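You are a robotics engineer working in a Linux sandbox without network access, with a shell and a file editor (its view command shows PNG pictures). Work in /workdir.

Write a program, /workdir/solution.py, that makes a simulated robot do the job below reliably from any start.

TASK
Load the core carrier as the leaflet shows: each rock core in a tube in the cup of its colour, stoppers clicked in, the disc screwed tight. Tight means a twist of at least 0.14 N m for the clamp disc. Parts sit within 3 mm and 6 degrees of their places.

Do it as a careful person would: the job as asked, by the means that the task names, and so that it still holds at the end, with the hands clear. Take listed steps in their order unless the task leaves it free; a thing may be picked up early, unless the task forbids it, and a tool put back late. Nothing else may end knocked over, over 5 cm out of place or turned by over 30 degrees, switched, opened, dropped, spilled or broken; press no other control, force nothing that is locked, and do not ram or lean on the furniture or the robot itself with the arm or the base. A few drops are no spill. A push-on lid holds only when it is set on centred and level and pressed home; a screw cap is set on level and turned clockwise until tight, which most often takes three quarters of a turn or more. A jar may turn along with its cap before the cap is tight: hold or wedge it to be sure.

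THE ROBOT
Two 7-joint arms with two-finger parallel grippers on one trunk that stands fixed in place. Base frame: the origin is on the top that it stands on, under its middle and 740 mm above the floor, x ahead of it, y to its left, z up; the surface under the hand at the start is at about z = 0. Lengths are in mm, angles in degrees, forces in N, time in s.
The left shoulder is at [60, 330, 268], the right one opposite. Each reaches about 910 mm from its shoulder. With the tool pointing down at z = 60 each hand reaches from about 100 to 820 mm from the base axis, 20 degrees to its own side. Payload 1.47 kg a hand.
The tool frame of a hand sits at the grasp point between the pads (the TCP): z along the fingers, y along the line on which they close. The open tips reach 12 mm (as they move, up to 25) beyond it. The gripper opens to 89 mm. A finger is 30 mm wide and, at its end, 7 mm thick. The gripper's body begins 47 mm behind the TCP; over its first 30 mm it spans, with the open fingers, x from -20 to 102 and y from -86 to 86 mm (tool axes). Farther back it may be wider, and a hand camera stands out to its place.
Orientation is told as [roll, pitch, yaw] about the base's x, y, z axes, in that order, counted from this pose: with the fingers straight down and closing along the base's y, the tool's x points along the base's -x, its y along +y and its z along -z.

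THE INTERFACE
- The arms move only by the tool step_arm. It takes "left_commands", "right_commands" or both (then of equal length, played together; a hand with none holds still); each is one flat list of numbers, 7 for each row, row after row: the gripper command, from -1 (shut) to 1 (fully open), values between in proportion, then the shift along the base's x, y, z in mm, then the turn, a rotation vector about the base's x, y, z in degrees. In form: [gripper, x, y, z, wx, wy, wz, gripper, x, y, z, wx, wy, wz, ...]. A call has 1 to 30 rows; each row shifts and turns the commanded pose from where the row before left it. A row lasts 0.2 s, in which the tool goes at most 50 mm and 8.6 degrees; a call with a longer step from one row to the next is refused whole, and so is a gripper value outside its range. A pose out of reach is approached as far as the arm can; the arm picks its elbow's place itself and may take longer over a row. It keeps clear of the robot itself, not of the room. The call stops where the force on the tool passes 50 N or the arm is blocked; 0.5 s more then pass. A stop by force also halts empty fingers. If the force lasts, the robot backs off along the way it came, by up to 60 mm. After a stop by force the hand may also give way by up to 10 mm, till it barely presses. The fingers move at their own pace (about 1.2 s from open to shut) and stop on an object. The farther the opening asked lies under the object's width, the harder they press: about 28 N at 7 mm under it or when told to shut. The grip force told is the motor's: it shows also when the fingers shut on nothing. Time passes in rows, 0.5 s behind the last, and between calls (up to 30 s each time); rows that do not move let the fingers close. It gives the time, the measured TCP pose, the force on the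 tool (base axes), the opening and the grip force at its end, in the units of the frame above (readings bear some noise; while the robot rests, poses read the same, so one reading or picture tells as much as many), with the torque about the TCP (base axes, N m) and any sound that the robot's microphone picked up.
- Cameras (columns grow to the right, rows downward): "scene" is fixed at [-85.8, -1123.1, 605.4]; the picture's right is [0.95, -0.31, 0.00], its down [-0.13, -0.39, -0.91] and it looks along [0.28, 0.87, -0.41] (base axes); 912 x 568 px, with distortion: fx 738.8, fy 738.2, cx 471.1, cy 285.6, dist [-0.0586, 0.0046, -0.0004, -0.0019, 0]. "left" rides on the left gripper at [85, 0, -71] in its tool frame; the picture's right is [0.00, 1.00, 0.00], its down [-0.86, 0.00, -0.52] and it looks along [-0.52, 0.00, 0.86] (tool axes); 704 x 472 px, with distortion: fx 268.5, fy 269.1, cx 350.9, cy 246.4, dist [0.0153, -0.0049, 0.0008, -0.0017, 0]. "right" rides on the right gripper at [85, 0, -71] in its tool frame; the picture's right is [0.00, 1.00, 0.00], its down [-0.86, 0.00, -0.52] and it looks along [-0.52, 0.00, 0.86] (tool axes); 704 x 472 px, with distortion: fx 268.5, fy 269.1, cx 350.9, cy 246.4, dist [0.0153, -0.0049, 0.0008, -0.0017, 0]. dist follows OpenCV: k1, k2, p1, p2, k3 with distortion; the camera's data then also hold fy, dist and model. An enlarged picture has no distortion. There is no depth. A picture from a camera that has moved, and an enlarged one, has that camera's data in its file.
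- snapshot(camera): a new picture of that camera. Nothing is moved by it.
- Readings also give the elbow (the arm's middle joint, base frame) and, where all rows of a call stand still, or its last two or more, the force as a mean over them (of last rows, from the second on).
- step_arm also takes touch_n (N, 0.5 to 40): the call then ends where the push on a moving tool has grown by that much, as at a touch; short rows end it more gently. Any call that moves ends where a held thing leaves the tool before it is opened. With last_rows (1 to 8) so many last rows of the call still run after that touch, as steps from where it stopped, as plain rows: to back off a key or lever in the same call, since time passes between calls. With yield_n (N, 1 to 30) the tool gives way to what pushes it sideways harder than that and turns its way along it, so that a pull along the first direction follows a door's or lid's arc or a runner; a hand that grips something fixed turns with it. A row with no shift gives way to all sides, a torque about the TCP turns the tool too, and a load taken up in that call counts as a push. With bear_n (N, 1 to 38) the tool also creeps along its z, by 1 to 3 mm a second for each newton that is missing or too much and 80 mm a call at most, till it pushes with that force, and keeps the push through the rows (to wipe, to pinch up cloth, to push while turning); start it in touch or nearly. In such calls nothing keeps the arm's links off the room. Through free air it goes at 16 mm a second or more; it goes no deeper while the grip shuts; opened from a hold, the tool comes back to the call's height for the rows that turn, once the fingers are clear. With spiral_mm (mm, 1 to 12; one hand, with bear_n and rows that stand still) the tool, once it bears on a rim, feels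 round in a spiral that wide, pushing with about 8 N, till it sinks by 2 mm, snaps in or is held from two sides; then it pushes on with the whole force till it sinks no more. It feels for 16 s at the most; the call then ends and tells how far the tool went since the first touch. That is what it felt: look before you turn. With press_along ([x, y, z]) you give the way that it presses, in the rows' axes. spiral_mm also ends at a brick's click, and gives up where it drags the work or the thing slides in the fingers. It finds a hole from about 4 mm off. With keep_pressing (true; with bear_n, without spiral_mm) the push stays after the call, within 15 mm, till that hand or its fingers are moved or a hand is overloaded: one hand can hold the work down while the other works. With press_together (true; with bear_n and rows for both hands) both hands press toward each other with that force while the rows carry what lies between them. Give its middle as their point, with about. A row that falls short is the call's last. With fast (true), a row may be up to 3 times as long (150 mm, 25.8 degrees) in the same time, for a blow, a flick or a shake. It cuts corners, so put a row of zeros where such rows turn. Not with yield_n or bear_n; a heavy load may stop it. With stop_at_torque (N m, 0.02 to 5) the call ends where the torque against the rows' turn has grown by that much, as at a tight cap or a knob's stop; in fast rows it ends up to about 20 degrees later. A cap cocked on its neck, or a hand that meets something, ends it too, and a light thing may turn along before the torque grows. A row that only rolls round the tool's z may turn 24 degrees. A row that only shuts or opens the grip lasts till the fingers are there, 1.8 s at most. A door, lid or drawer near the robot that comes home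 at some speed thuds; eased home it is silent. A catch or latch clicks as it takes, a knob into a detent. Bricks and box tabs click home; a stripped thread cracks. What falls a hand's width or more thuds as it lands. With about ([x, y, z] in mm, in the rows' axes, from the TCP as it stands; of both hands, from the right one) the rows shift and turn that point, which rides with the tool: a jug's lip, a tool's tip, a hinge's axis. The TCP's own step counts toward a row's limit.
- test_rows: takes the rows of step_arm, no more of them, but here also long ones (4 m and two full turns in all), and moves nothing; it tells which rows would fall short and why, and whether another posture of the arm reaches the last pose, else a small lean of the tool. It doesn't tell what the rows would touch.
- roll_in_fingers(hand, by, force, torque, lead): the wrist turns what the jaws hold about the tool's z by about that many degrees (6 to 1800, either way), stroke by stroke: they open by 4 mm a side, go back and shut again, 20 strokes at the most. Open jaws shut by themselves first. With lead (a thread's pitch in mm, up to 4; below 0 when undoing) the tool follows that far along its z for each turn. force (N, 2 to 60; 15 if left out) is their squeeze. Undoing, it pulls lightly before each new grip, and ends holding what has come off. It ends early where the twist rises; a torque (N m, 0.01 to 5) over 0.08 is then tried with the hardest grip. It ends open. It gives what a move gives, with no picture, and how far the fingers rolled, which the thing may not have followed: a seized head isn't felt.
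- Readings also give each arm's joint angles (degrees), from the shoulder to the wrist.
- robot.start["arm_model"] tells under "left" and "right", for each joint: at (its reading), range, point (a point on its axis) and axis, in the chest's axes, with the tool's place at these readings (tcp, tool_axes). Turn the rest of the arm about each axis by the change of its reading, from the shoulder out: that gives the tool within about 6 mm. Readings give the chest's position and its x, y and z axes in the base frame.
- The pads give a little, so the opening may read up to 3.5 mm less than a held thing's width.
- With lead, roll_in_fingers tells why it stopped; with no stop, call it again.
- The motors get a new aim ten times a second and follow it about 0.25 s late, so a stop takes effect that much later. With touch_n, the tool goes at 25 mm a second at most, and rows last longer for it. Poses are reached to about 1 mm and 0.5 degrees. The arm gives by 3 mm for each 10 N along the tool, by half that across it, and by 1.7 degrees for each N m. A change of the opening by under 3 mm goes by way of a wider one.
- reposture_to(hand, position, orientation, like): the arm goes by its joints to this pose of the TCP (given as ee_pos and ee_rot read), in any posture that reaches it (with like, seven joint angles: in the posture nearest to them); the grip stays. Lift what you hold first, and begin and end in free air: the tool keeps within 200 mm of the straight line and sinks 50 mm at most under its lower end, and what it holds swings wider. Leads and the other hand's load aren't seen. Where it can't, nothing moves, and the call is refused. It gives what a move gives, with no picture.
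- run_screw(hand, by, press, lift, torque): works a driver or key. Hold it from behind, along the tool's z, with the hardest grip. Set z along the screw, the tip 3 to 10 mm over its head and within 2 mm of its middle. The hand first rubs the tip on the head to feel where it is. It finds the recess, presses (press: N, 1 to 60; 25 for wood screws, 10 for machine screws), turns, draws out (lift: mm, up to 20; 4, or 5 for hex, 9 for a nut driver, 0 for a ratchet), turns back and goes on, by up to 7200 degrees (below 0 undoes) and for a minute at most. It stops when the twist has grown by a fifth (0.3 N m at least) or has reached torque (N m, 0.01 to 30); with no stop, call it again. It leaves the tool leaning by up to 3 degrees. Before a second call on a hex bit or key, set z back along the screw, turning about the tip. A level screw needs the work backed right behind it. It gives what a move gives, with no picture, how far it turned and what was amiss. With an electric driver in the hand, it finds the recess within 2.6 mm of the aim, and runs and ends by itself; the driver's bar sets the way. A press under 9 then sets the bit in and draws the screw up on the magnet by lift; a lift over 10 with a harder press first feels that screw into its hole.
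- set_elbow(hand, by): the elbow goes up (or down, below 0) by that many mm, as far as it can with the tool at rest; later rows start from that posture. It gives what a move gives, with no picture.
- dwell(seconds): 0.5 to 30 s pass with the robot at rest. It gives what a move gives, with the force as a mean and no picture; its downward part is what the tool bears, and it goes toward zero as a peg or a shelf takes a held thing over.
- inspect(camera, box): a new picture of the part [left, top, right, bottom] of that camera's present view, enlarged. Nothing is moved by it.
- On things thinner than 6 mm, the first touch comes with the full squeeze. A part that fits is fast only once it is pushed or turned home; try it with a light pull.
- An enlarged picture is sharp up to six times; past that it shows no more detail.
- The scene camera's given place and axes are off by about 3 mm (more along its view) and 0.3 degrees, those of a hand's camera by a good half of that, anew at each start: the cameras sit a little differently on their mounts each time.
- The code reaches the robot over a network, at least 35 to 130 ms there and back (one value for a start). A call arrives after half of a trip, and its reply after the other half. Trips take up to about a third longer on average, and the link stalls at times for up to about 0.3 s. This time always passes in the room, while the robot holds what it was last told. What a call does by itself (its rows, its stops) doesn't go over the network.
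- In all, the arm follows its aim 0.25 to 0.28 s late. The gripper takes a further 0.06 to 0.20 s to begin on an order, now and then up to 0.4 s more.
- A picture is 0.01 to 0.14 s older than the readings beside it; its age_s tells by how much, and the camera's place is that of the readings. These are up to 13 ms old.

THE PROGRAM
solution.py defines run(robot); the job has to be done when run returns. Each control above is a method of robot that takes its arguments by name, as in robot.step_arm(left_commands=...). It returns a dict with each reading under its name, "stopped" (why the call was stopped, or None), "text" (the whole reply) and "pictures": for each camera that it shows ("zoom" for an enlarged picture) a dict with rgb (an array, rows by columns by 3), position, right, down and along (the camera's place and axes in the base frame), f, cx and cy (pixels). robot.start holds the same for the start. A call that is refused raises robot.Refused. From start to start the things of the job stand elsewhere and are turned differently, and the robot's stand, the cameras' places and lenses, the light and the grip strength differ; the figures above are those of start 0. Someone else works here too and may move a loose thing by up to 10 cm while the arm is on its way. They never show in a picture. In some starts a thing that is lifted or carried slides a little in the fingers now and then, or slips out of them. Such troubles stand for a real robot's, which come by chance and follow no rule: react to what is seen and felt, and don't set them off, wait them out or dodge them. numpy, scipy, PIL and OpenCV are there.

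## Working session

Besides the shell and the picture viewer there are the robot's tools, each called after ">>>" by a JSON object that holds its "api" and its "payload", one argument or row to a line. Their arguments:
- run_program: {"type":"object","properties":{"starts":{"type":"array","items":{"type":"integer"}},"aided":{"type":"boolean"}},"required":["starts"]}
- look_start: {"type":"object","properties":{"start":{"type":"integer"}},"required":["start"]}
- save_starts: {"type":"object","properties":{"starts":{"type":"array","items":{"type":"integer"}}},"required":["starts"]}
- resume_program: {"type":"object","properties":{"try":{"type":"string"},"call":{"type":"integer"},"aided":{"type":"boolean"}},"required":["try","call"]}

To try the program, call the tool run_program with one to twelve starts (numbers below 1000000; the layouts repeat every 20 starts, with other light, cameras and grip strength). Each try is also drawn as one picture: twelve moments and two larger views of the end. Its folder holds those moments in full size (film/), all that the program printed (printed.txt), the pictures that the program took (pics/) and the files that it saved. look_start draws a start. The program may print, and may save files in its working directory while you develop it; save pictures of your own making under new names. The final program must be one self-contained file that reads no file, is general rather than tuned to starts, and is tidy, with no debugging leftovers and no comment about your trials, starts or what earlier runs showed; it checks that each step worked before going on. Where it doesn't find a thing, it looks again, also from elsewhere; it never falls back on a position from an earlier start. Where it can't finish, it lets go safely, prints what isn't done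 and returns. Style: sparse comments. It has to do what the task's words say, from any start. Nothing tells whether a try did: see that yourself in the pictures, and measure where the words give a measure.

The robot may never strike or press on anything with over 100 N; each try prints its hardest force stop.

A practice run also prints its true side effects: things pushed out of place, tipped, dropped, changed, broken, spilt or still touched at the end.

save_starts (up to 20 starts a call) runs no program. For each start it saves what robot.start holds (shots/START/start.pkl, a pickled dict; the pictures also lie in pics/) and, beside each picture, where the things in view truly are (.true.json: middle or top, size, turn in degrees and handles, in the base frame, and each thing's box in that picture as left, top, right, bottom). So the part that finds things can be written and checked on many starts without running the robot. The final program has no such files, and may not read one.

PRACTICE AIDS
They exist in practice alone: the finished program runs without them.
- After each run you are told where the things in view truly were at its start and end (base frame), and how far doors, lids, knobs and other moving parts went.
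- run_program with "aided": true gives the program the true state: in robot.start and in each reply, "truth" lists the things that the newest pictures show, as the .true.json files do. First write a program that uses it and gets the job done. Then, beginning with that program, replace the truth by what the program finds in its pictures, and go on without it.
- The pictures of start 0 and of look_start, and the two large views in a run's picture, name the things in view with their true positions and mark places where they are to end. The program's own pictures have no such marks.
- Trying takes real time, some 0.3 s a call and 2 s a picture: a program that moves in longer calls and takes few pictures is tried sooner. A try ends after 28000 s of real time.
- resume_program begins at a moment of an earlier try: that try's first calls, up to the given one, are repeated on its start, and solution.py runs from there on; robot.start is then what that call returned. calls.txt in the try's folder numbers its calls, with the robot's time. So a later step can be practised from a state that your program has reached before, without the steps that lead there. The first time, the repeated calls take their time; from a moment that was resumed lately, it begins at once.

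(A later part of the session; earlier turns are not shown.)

View /workdir/pics/all_scene.png

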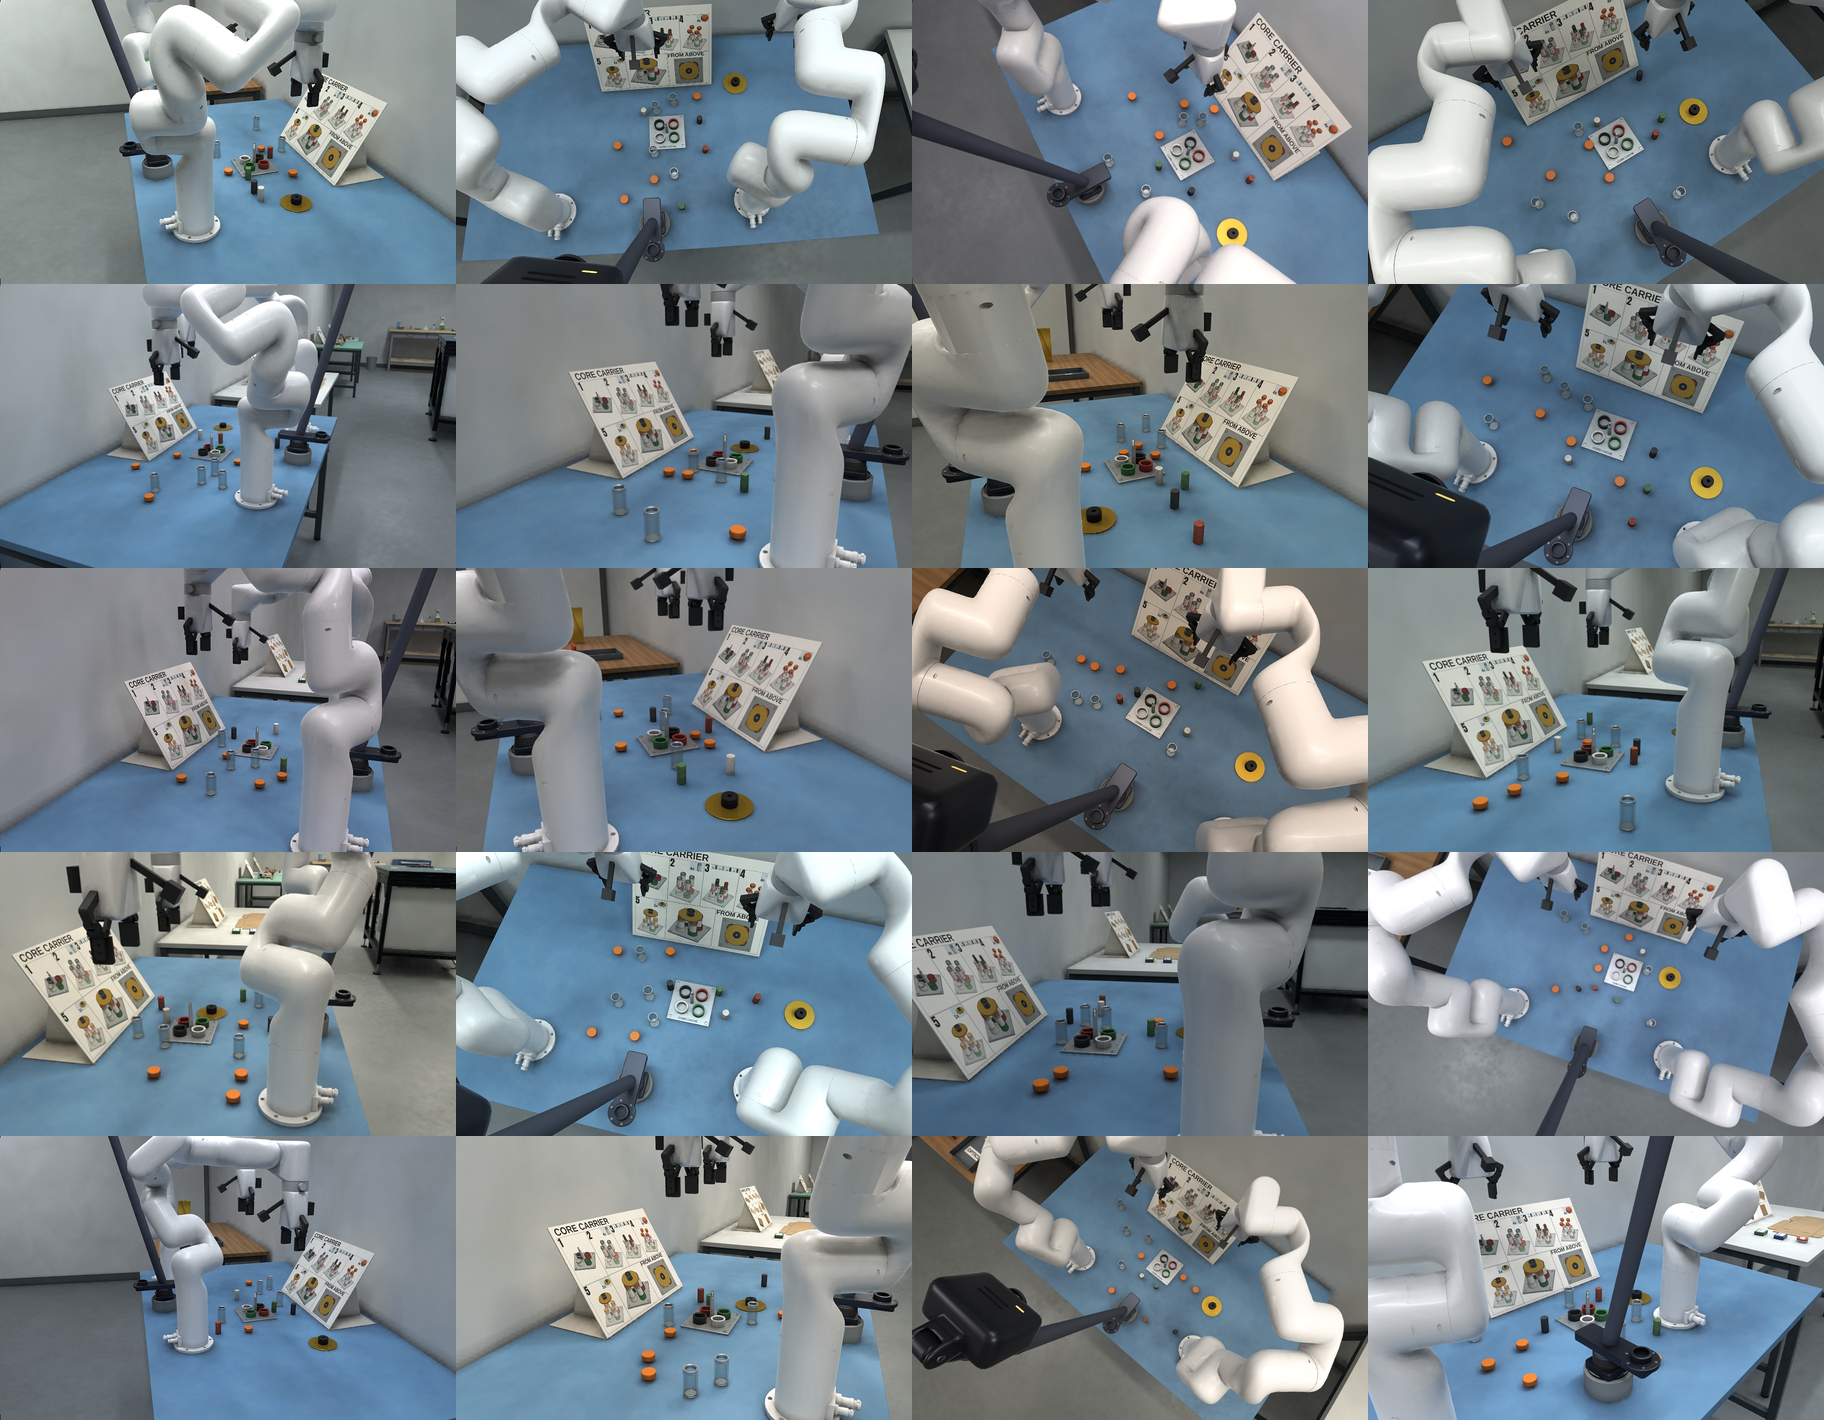

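View /workdir/pics/all_left.png

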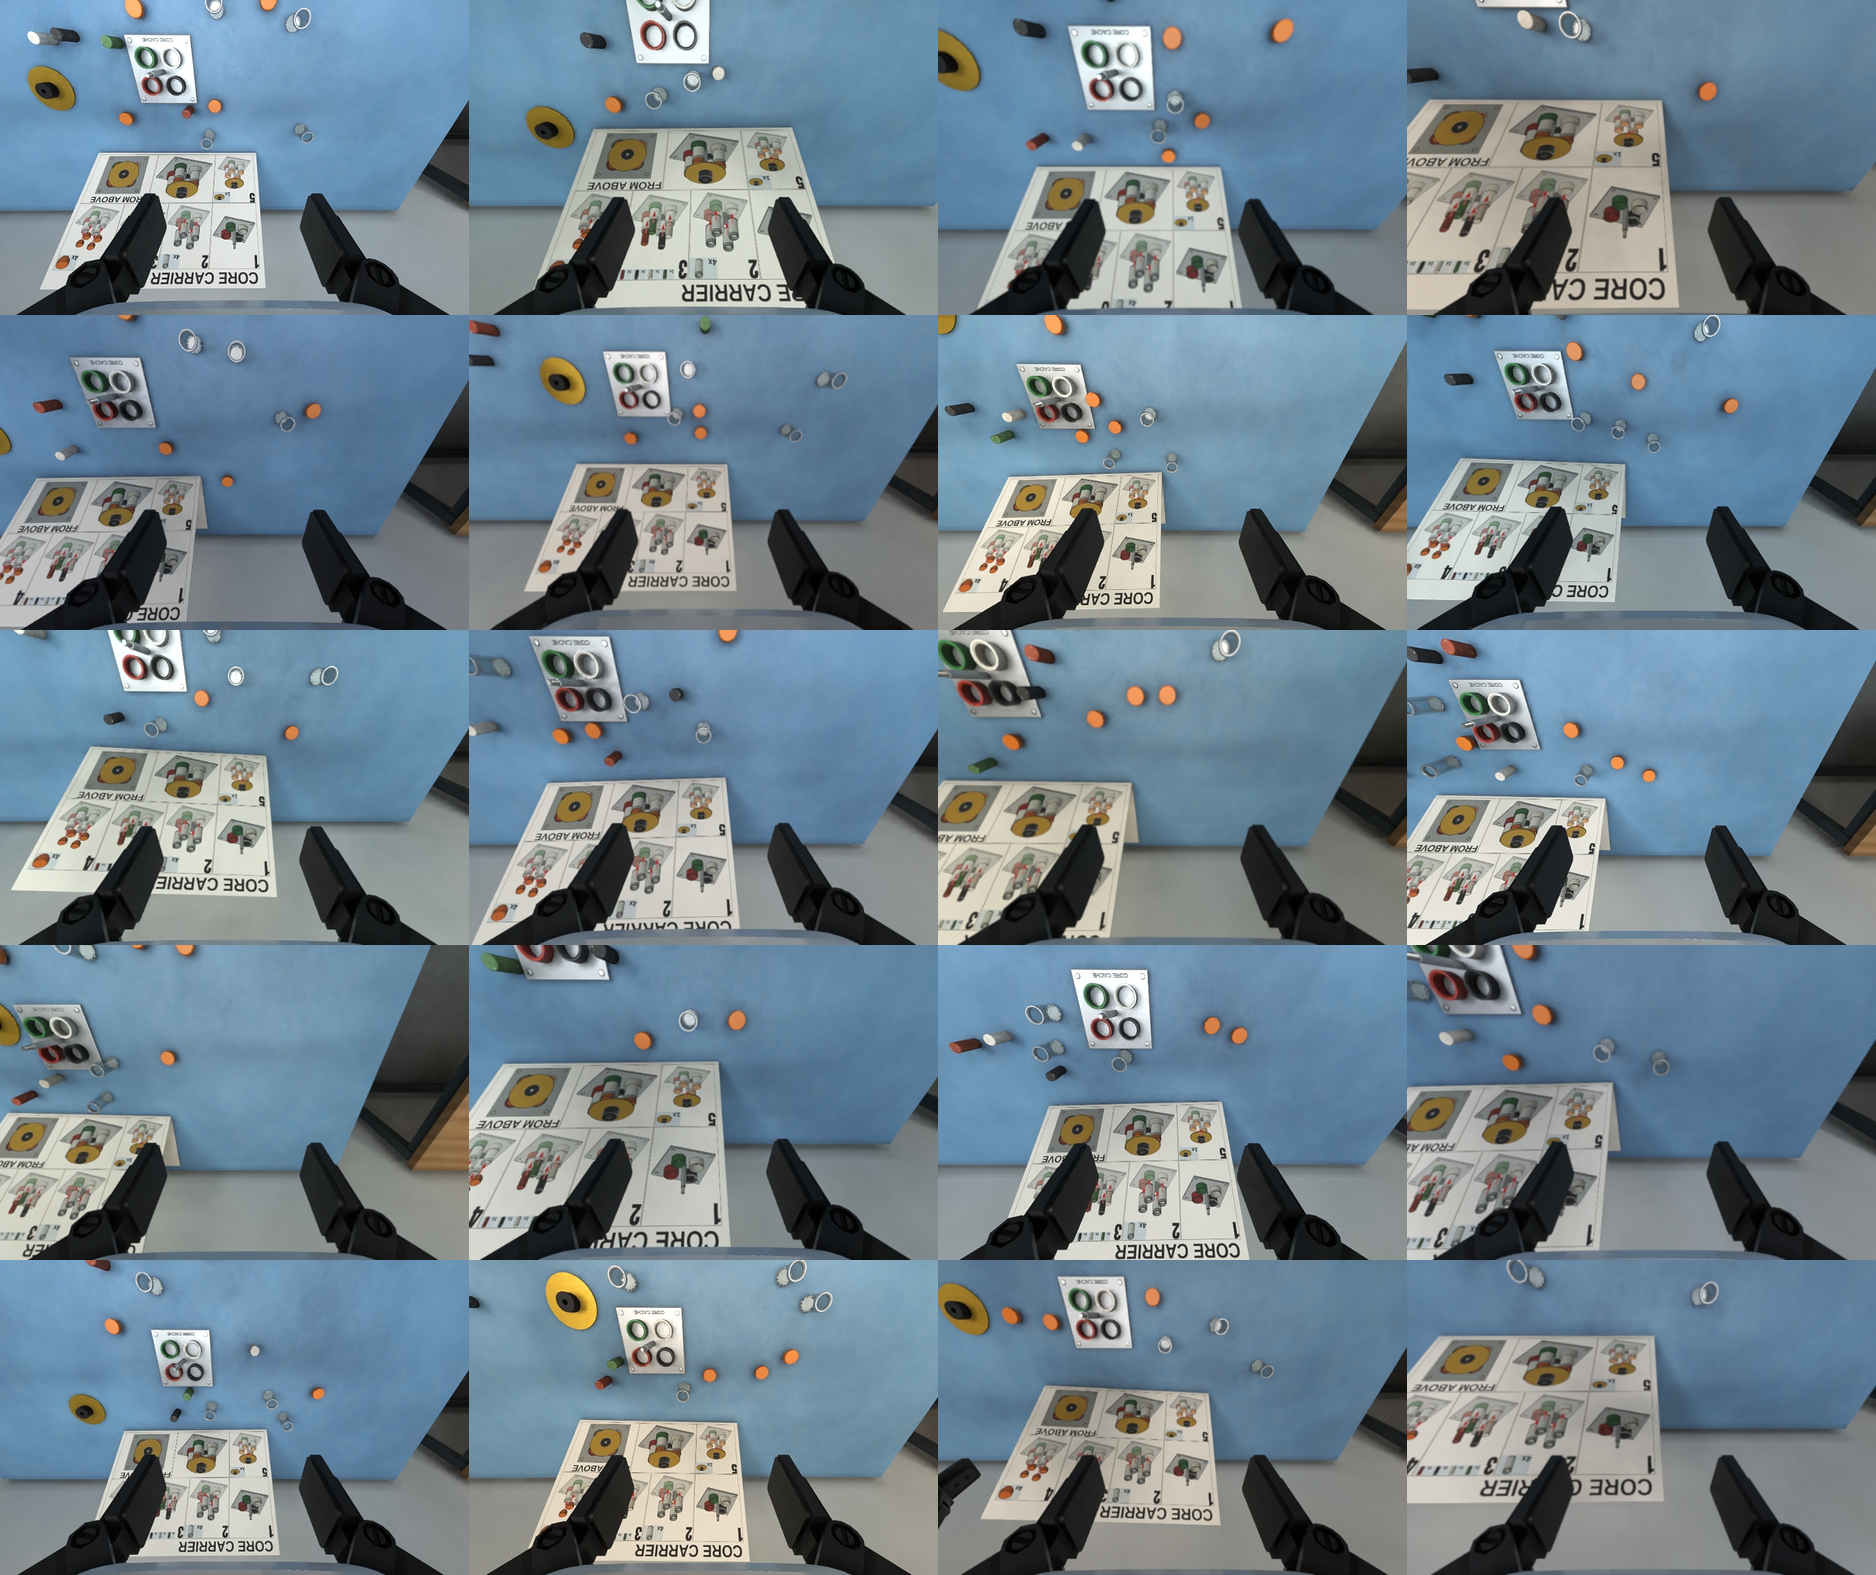

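```bash
cd /workdir; cat > maps.py <<'E'
import json,numpy as np,cv2
W,H=420,330
out=np.full((H*5,W*4,3),255,np.uint8)
col={'core tube':(200,150,0),'tube stopper':(0,128,255),'clamp disc':(0,220,220),'red rock core':(0,0,220),'green rock core':(0,160,0),'black rock core':(0,0,0),'white rock core':(180,180,180)}
allp=[]
for s in range(20):
    th={}
    for c in ['scene','left','right']:
        for t in json.load(open(f'shots/{s}/pics/000_{c}.true.json'))['things']:
            th[(t['name'],tuple(t['centre']))]=t
    im=np.full((H,W,3),255,np.uint8)
    P=lambda x,y:(int(W/2-y*.5),int(H-25-x*.5))
    cv2.circle(im,P(0,0),20,(90,90,90),1)
    for yy in(330,-330): cv2.circle(im,P(60,yy),32,(90,90,90),1)
    pts=[]
    for (n,c),t in th.items():
        if n in col:
            cv2.circle(im,P(*c[:2]),int(t['size'][0]/4),col[n],-1 if n!='core tube' else 2); pts.append((n,c)); allp.append((n,c))
        else:
            a=np.radians(t['yaw']);u=np.array([np.cos(a),np.sin(a)]);v=np.array([-u[1],u[0]])
            q=[np.array(c[:2])+i*210*u+j*96*v for i,j in[(1,1),(1,-1),(-1,-1),(-1,1)]]
            cv2.polylines(im,[np.array([P(*p) for p in q])],True,(0,0,0),1)
            print(s,c,t['yaw'],end=' ')
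    d=min(np.hypot(a[1][0]-b[1][0],a[1][1]-b[1][1]) for a in pts for b in pts if a is not b)
    print(len(pts),'mind',round(d), 'maxx', max(p[1][0] for p in pts))
    cv2.putText(im,str(s),(5,20),0,.7,(0,0,0),2); cv2.rectangle(im,(0,0),(W-1,H-1),(0,0,0))
    out[(s//4)*H:(s//4+1)*H,(s%4)*W:(s%4+1)*W]=im
cv2.imwrite('pics/maps.png',out)
for k in ['tube stopper','core tube','rock','disc']:
    a=np.array([c for n,c in allp if k in n]); print(k,a.min(0),a.max(0), np.hypot(a[:,0],a[:,1]).min())
E
python3 maps.py
cat > solution.py <<'E'
import numpy as np
from scipy.spatial.transform import Rotation as Rot
def go(robot,hand,cur,pos,rpy=(0,0,0),g=1):
    p=np.array(cur[hand+'_ee_pos']); R=Rot.from_euler('xyz',cur[hand+'_ee_rot'],degrees=True)
    w=(Rot.from_euler('xyz',rpy,degrees=True)*R.inv()).as_rotvec(degrees=True); d=np.array(pos)-p
    n=int(max(np.linalg.norm(d)/45,np.linalg.norm(w)/8))+1
    r=robot.step_arm(**{hand+'_commands':([g]+list(d/n)+list(w/n))*n})
    print(r['text']); print(list(r['pictures']))
    return r
def run(robot):
    r=robot.start
    r=go(robot,'right',r,[330,-400,300])
    r=go(robot,'left',r,[400,-50,250],(0,-20,0))
    z=robot.inspect(camera='left',box=[150,100,550,400]); print(z['text'], {k:(v if k!='rgb' else v.shape) for k,v in z['pictures']['zoom'].items()})
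    r=go(robot,'left',r,[330,-60,130])
    z=robot.inspect(camera='left',box=[250,80,450,280]); print(z['text'], {k:(v if k!='rgb' else v.shape) for k,v in z['pictures']['zoom'].items()})
    z=robot.inspect(camera='scene',box=[420,260,610,380])
    z=robot.inspect(camera='scene',box=[550,140,790,380])
    z=robot.inspect(camera='scene',box=[490,340,640,440])
    z=robot.snapshot(camera='scene'); print(z['text'])
    r=go(robot,'right',r,[362,-305,70])
    z=robot.inspect(camera='right',box=[250,120,450,320])
E
```

```text
0 (614.0, -50.0, 133.0) -90.0 13 mind 43 maxx 468.0
1 (604.0, -17.0, 133.0) -89.0 13 mind 44 maxx 511.0
2 (614.0, -50.0, 133.0) -90.0 13 mind 62 maxx 485.0
3 (564.0, -50.0, 133.0) -90.0 13 mind 56 maxx 451.0
4 (611.0, -8.0, 133.0) -89.0 12 mind 63 maxx 522.0
5 (614.0, -50.0, 133.0) -90.0 12 mind 52 maxx 441.0
6 (610.0, 64.0, 133.0) -88.0 12 mind 67 maxx 464.0
7 (540.0, -36.0, 133.0) -92.0 13 mind 59 maxx 385.0
8 (610.0, -125.0, 133.0) -93.0 11 mind 60 maxx 468.0
9 (614.0, 62.0, 133.0) -88.0 13 mind 61 maxx 459.0
10 (570.0, 57.0, 133.0) -91.0 13 mind 55 maxx 429.0
11 (606.0, 232.0, 133.0) -91.0 13 mind 63 maxx 446.0
12 (607.0, 30.0, 133.0) -92.0 13 mind 65 maxx 461.0
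13 (566.0, -66.0, 133.0) -89.0 13 mind 70 maxx 427.0
14 (614.0, -31.0, 133.0) -88.0 13 mind 48 maxx 436.0
15 (613.0, -49.0, 133.0) -89.0 13 mind 66 maxx 468.0
16 (619.0, -143.0, 133.0) -89.0 11 mind 70 maxx 478.0
17 (613.0, 36.0, 133.0) -91.0 12 mind 57 maxx 424.0
18 (534.0, 37.0, 133.0) -93.0 13 mind 79 maxx 380.0
19 (511.0, -171.0, 133.0) -90.0 13 mind 86 maxx 351.0
tube stopper [ -23. -289.   10.] [522. 554.  10.] 118.40608092492548
core tube [  43. -244.   29.] [478. 520.  29.] 105.54619841567009
rock [  28. -473.   22.] [464. 243.  22.] 95.2102935611481
disc [  93. -436.   12.] [511. -46.  12.] 131.3202193114221
```

View /workdir/pics/maps.png

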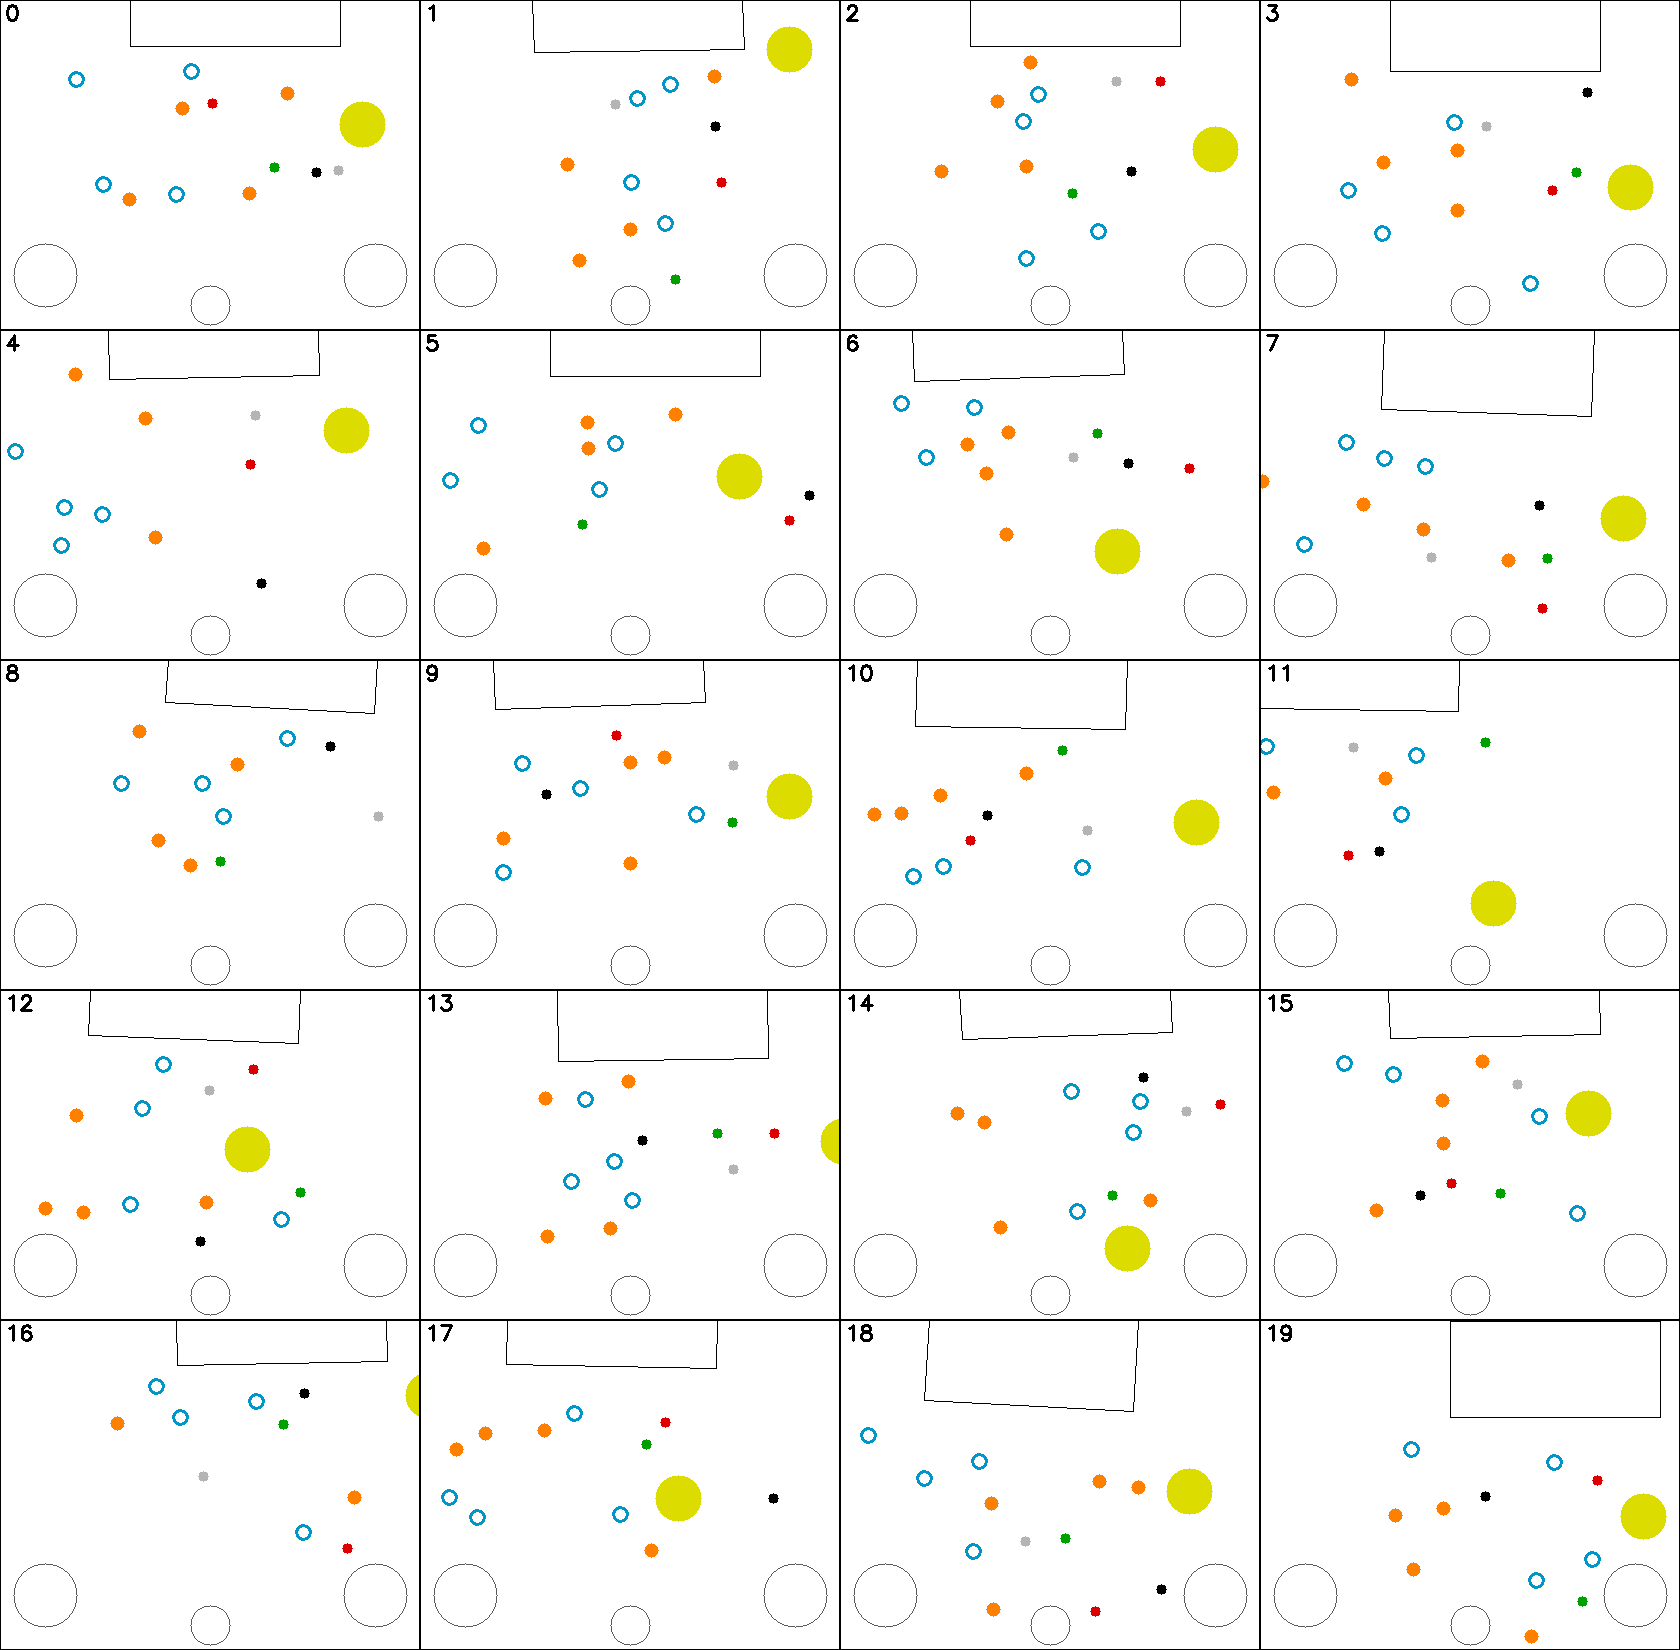

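>>> {"api": "run_program", "payload": {
  "starts": [0],
  "aided": true
}}

```text
start 0: the program ran to its end; ended at 7 s after 11 calls; force stops 0; side effects: none; picture: runs/002_start0/film.png
truly, at the start (base frame, mm): core tube middle [242.0, 213.0, 29.0], turned 106.0 degrees; red rock core middle [404.0, -4.0, 22.0], turned 14.0 degrees; core tube middle [468.0, 37.0, 29.0], turned 140.0 degrees; black rock core middle [265.0, -213.0, 22.0], turned 125.0 degrees; core tube middle [452.0, 267.0, 29.0], turned -48.0 degrees; white rock core middle [270.0, -256.0, 22.0], turned 45.0 degrees; core tube middle [222.0, 67.0, 29.0], turned -47.0 degrees; green rock core middle [275.0, -129.0, 22.0], turned 121.0 degrees; tube stopper middle [211.0, 161.0, 10.0], turned 31.0 degrees; tube stopper middle [393.0, 56.0, 10.0], turned -133.0 degrees; tube stopper middle [223.0, -78.0, 10.0], turned -105.0 degrees; tube stopper middle [423.0, -154.0, 10.0], turned -44.0 degrees; clamp disc middle [362.0, -305.0, 12.0], turned 81.0 degrees; core carrier leaflet middle [614.0, -50.0, 133.0], turned -90.0 degrees
truly, at the end (base frame, mm): core tube middle [242.0, 213.0, 29.0], turned 106.0 degrees; red rock core middle [404.0, -4.0, 22.0], turned 14.0 degrees; core tube middle [468.0, 37.0, 29.0], turned 140.0 degrees; black rock core middle [265.0, -213.0, 22.0], turned 125.0 degrees; core tube middle [452.0, 267.0, 29.0], turned -48.0 degrees; white rock core middle [270.0, -256.0, 22.0], turned 45.0 degrees; core tube middle [222.0, 67.0, 29.0], turned -47.0 degrees; green rock core middle [275.0, -129.0, 22.0], turned 121.0 degrees; tube stopper middle [211.0, 161.0, 10.0], turned 31.0 degrees; tube stopper middle [393.0, 56.0, 10.0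], turned -133.0 degrees; tube stopper middle [223.0, -78.0, 10.0], turned -105.0 degrees; tube stopper middle [423.0, -154.0, 10.0], turned -44.0 degrees; clamp disc middle [362.0, -305.0, 12.0], turned 81.0 degrees; core carrier leaflet middle [614.0, -50.0, 133.0], turned -90.0 degrees
5, -401.6, 300.8]
right_ee_rot: [0.0, -0.1, 0.0]
right_ft_force: [-0.5, -0.1, 0.5]
right_torque: [0.02, 0.01, 0.03]
right_opening: 88.7
right_gripper_force: 0.1
right_joint angles: [56.7, -64.4, -41.2, 135.7, -37.1, 99.4, -151.1]
right_elbow: [-44.9, -558.1, 431.6]
left joints allow a turn about the tool's z of: [60.0, -290.0]
chest position: [-0.1, 0.0, 268.0]
chest axes: [[1.0, 0.0, 0.0], [0.0, 1.0, 0.0], [0.0, 0.0, 1.0]]
[]
1.59 times; it has an f, cx and cy of its own {'position': array([297.2, -49.3, 288.5]), 'right': array([0.002, 1.   , 0.004]), 'down': array([ 0.6304, -0.0043,  0.7763]), 'along': array([ 0.7763,  0.001 , -0.6304]), 'f': 426.6, 'cx': 352.1, 'cy': 231.4, 'age_s': 0.042, 'rgb': (474, 704, 3)}
time_s: 4.5
left_ee_pos: [330.2, -61.9, 128.9]
left_ee_rot: [-0.1, -0.3, 0.1]
left_ft_force: [-0.2, 0.1, -0.1]
left_torque: [0.02, 0.04, 0.01]
left_opening: 89.0
left_gripper_force: 0.0
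left_joint angles: [51.4, 8.4, 4.1, 124.2, -1.1, 47.2, -123.6]
left_elbow: [119.7, 255.1, 550.0]
right_ee_pos: [329.5, -401.6, 300.8]
right_ee_rot: [0.0, -0.1, 0.0]
right_ft_force: [-0.2, -0.5, 0.0]
right_torque: [0.03, -0.03, -0.03]
right_opening: 88.7
right_gripper_force: 0.1
right_joint angles: [56.7, -64.4, -41.2, 135.7, -37.1, 99.4, -151.1]
right_elbow: [-44.9, -558.1, 431.6]
left joints allow a turn about the tool's z of: [50.0, -300.0]
chest position: [-0.1, 0.0, 268.0]
chest axes: [[1.0, 0.0, 0.0], [0.0, 1.0, 0.0], [0.0, 0.0, 1.0]]
[]
2.38 times; it has an f, cx and cy of its own {'position': array([244.6, -61.7, 198.1]), 'right': array([-1.7e-03,  1.0e+00, -1.0e-04]), 'down': array([0.8535, 0.0014, 0.5211]), 'along': array([ 0.5211,  0.0009, -0.8535]), 'f': 639.0, 'cx': 353.6, 'cy': 393.7, 'age_s': 0.025, 'rgb': (474, 704, 3)}
taken
time_s: 6.6
left_ee_pos: [330.2, -62.0, 129.0]
left_ee_rot: [-0.1, -0.2, 0.1]
left_ft_force: [-0.1, -0.4, -0.3]
left_torque: [0.0, -0.01, -0.04]
left_opening: 89.0
left_gripper_force: 0.0
left_joint angles: [51.4, 8.4, 4.1, 124.2, -1.0, 47.2, -123.7]
left_elbow: [119.7, 255.1, 550.0]
right_ee_pos: [361.8, -303.7, 70.1]
right_ee_rot: [-0.2, 0.2, 0.0]
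right_ft_force: [-0.1, -0.6, 0.0]
right_torque: [-0.01, 0.02, -0.01]
right_opening: 88.7
right_gripper_force: 0.0
right_joint angles: [75.7, -47.5, -76.9, 156.9, -59.7, 56.6, -131.7]
right_elbow: [57.2, -544.8, 475.1]
right joints allow a turn about the tool's z of: [350.0, -50.0]
chest position: [-0.1, 0.0, 268.0]
chest axes: [[1.0, 0.0, 0.0], [0.0, 1.0, 0.0], [0.0, 0.0, 1.0]]
[]
```

```bash
cd /workdir; ls -R runs/002_start0; cat runs/002_start0/calls.txt; head -30 runs/002_start0/printed.txt
```

```text
runs/002_start0:
calls.txt
film
film.png
pics
printed.txt
solution.py

runs/002_start0/film:
00_0s.png
01_0s.png
02_0s.png
03_5s.png
04_5s.png
05_5s.png
06_5s.png
07_5s.png
08_5s.png
09_7s.png
10_7s.png
11_7s.png

runs/002_start0/pics:
000_left.json
000_left.png
000_right.json
000_right.png
000_scene.json
000_scene.png
003_zoom.json
003_zoom.png
005_zoom.json
005_zoom.png
006_zoom.json
006_zoom.png
007_zoom.json
007_zoom.png
008_zoom.json
008_zoom.png
009_scene.json
009_scene.png
011_zoom.json
011_zoom.png
1 1.5 s step_arm
2 3.1 s step_arm
3 3.1 s inspect
4 4.5 s step_arm
5 4.6 s inspect
6 4.6 s inspect
7 4.7 s inspect
8 4.8 s inspect
9 4.8 s snapshot
10 6.6 s step_arm
11 6.7 s inspect
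time_s: 1.5
left_ee_pos: [378.9, 98.6, 365.1]
left_ee_rot: [0.0, 0.0, 0.0]
left_ft_force: [-0.3, -0.3, 0.5]
left_torque: [0.0, 0.01, 0.0]
left_opening: 89.0
left_gripper_force: 0.1
left_joint angles: [48.7, -16.3, -10.6, 110.9, -3.0, 85.2, -141.2]
left_elbow: [46.6, 360.7, 563.3]
right_ee_pos: [329.7, -401.7, 300.7]
right_ee_rot: [0.1, -0.1, 0.0]
right_ft_force: [0.2, 0.6, 0.2]
right_torque: [0.0, -0.01, 0.02]
right_opening: 88.7
right_gripper_force: 0.2
right_joint angles: [56.7, -64.5, -41.3, 135.7, -37.1, 99.4, -151.1]
right_elbow: [-44.9, -558.1, 431.6]
right joints allow a turn about the tool's z of: [360.0, -70.0]
chest position: [-0.1, 0.0, 268.0]
chest axes: [[1.0, -0.0001, 0.0], [0.0001, 1.0, 0.0], [0.0, 0.0, 1.0]]
[]
time_s: 3.1
left_ee_pos: [401.4, -49.4, 252.0]
left_ee_rot: [0.2, -19.8, -0.1]
left_ft_force: [-0.6, -0.8, 0.2]
left_torque: [0.02, -0.03, -0.02]
left_opening: 89.0
left_gripper_force: 0.0
left_joint angles: [52.3, -1.3, 1.6, 118.7, -20.2, 52.6, -115.3]
left_elbow: [87.5, 292.5, 561.8]
```

View /workdir/runs/002_start0/film.png

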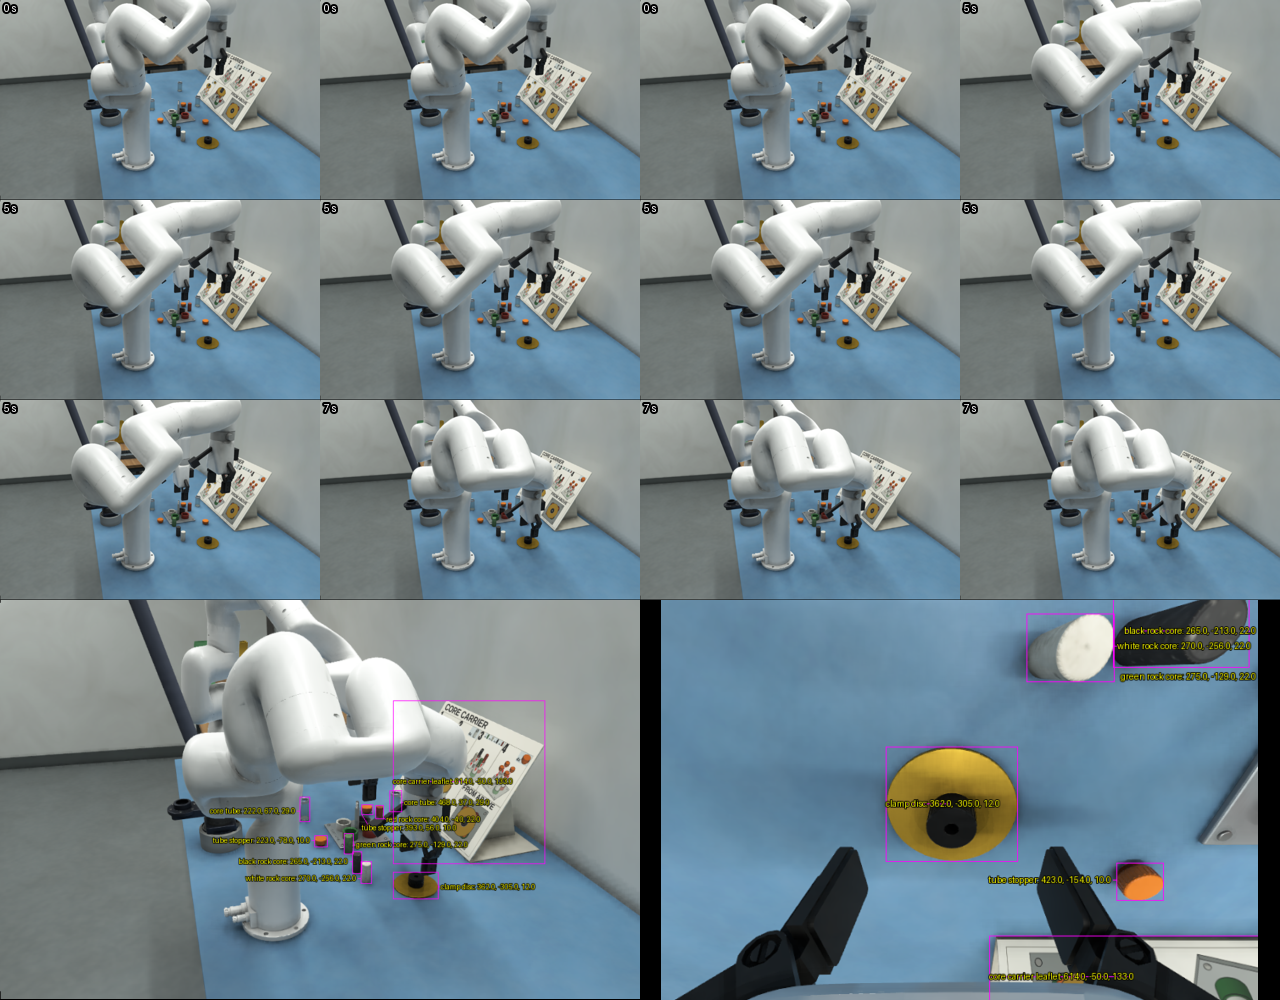

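```bash
cd /workdir/runs/002_start0/pics; python3 -c "
from PIL import Image
im=Image.open('003_zoom.png').rotate(180).resize((1408,948),Image.LANCZOS); im.save('/workdir/pics/leaf.png')
o=Image.new('RGB',(1616,1616))
o.paste(Image.open('005_zoom.png'),(0,0));o.paste(Image.open('006_zoom.png'),(704,0));o.paste(Image.open('011_zoom.png'),(0,580));o.paste(Image.open('008_zoom.png'),(704,580));o.crop((0,0,1616,1160)).save('/workdir/pics/z.png')
"; cat 005_zoom.json 006_zoom.json
```

```text
{"position": [244.6, -61.7, 198.1], "right": [-0.0017, 1.0, -0.0001], "down": [0.8535, 0.0014, 0.5211], "along": [0.5211, 0.0009, -0.8535], "f": 639.0, "cx": 353.6, "cy": 393.7, "age_s": 0.025}{"position": [-85.8, -1123.1, 605.4], "right": [0.9517, -0.307, 0.0], "down": [-0.126, -0.3907, -0.9118], "along": [0.2799, 0.8678, -0.4105], "f": 3504.1, "cx": 246.2, "cy": 121.8, "age_s": 0.034}
```

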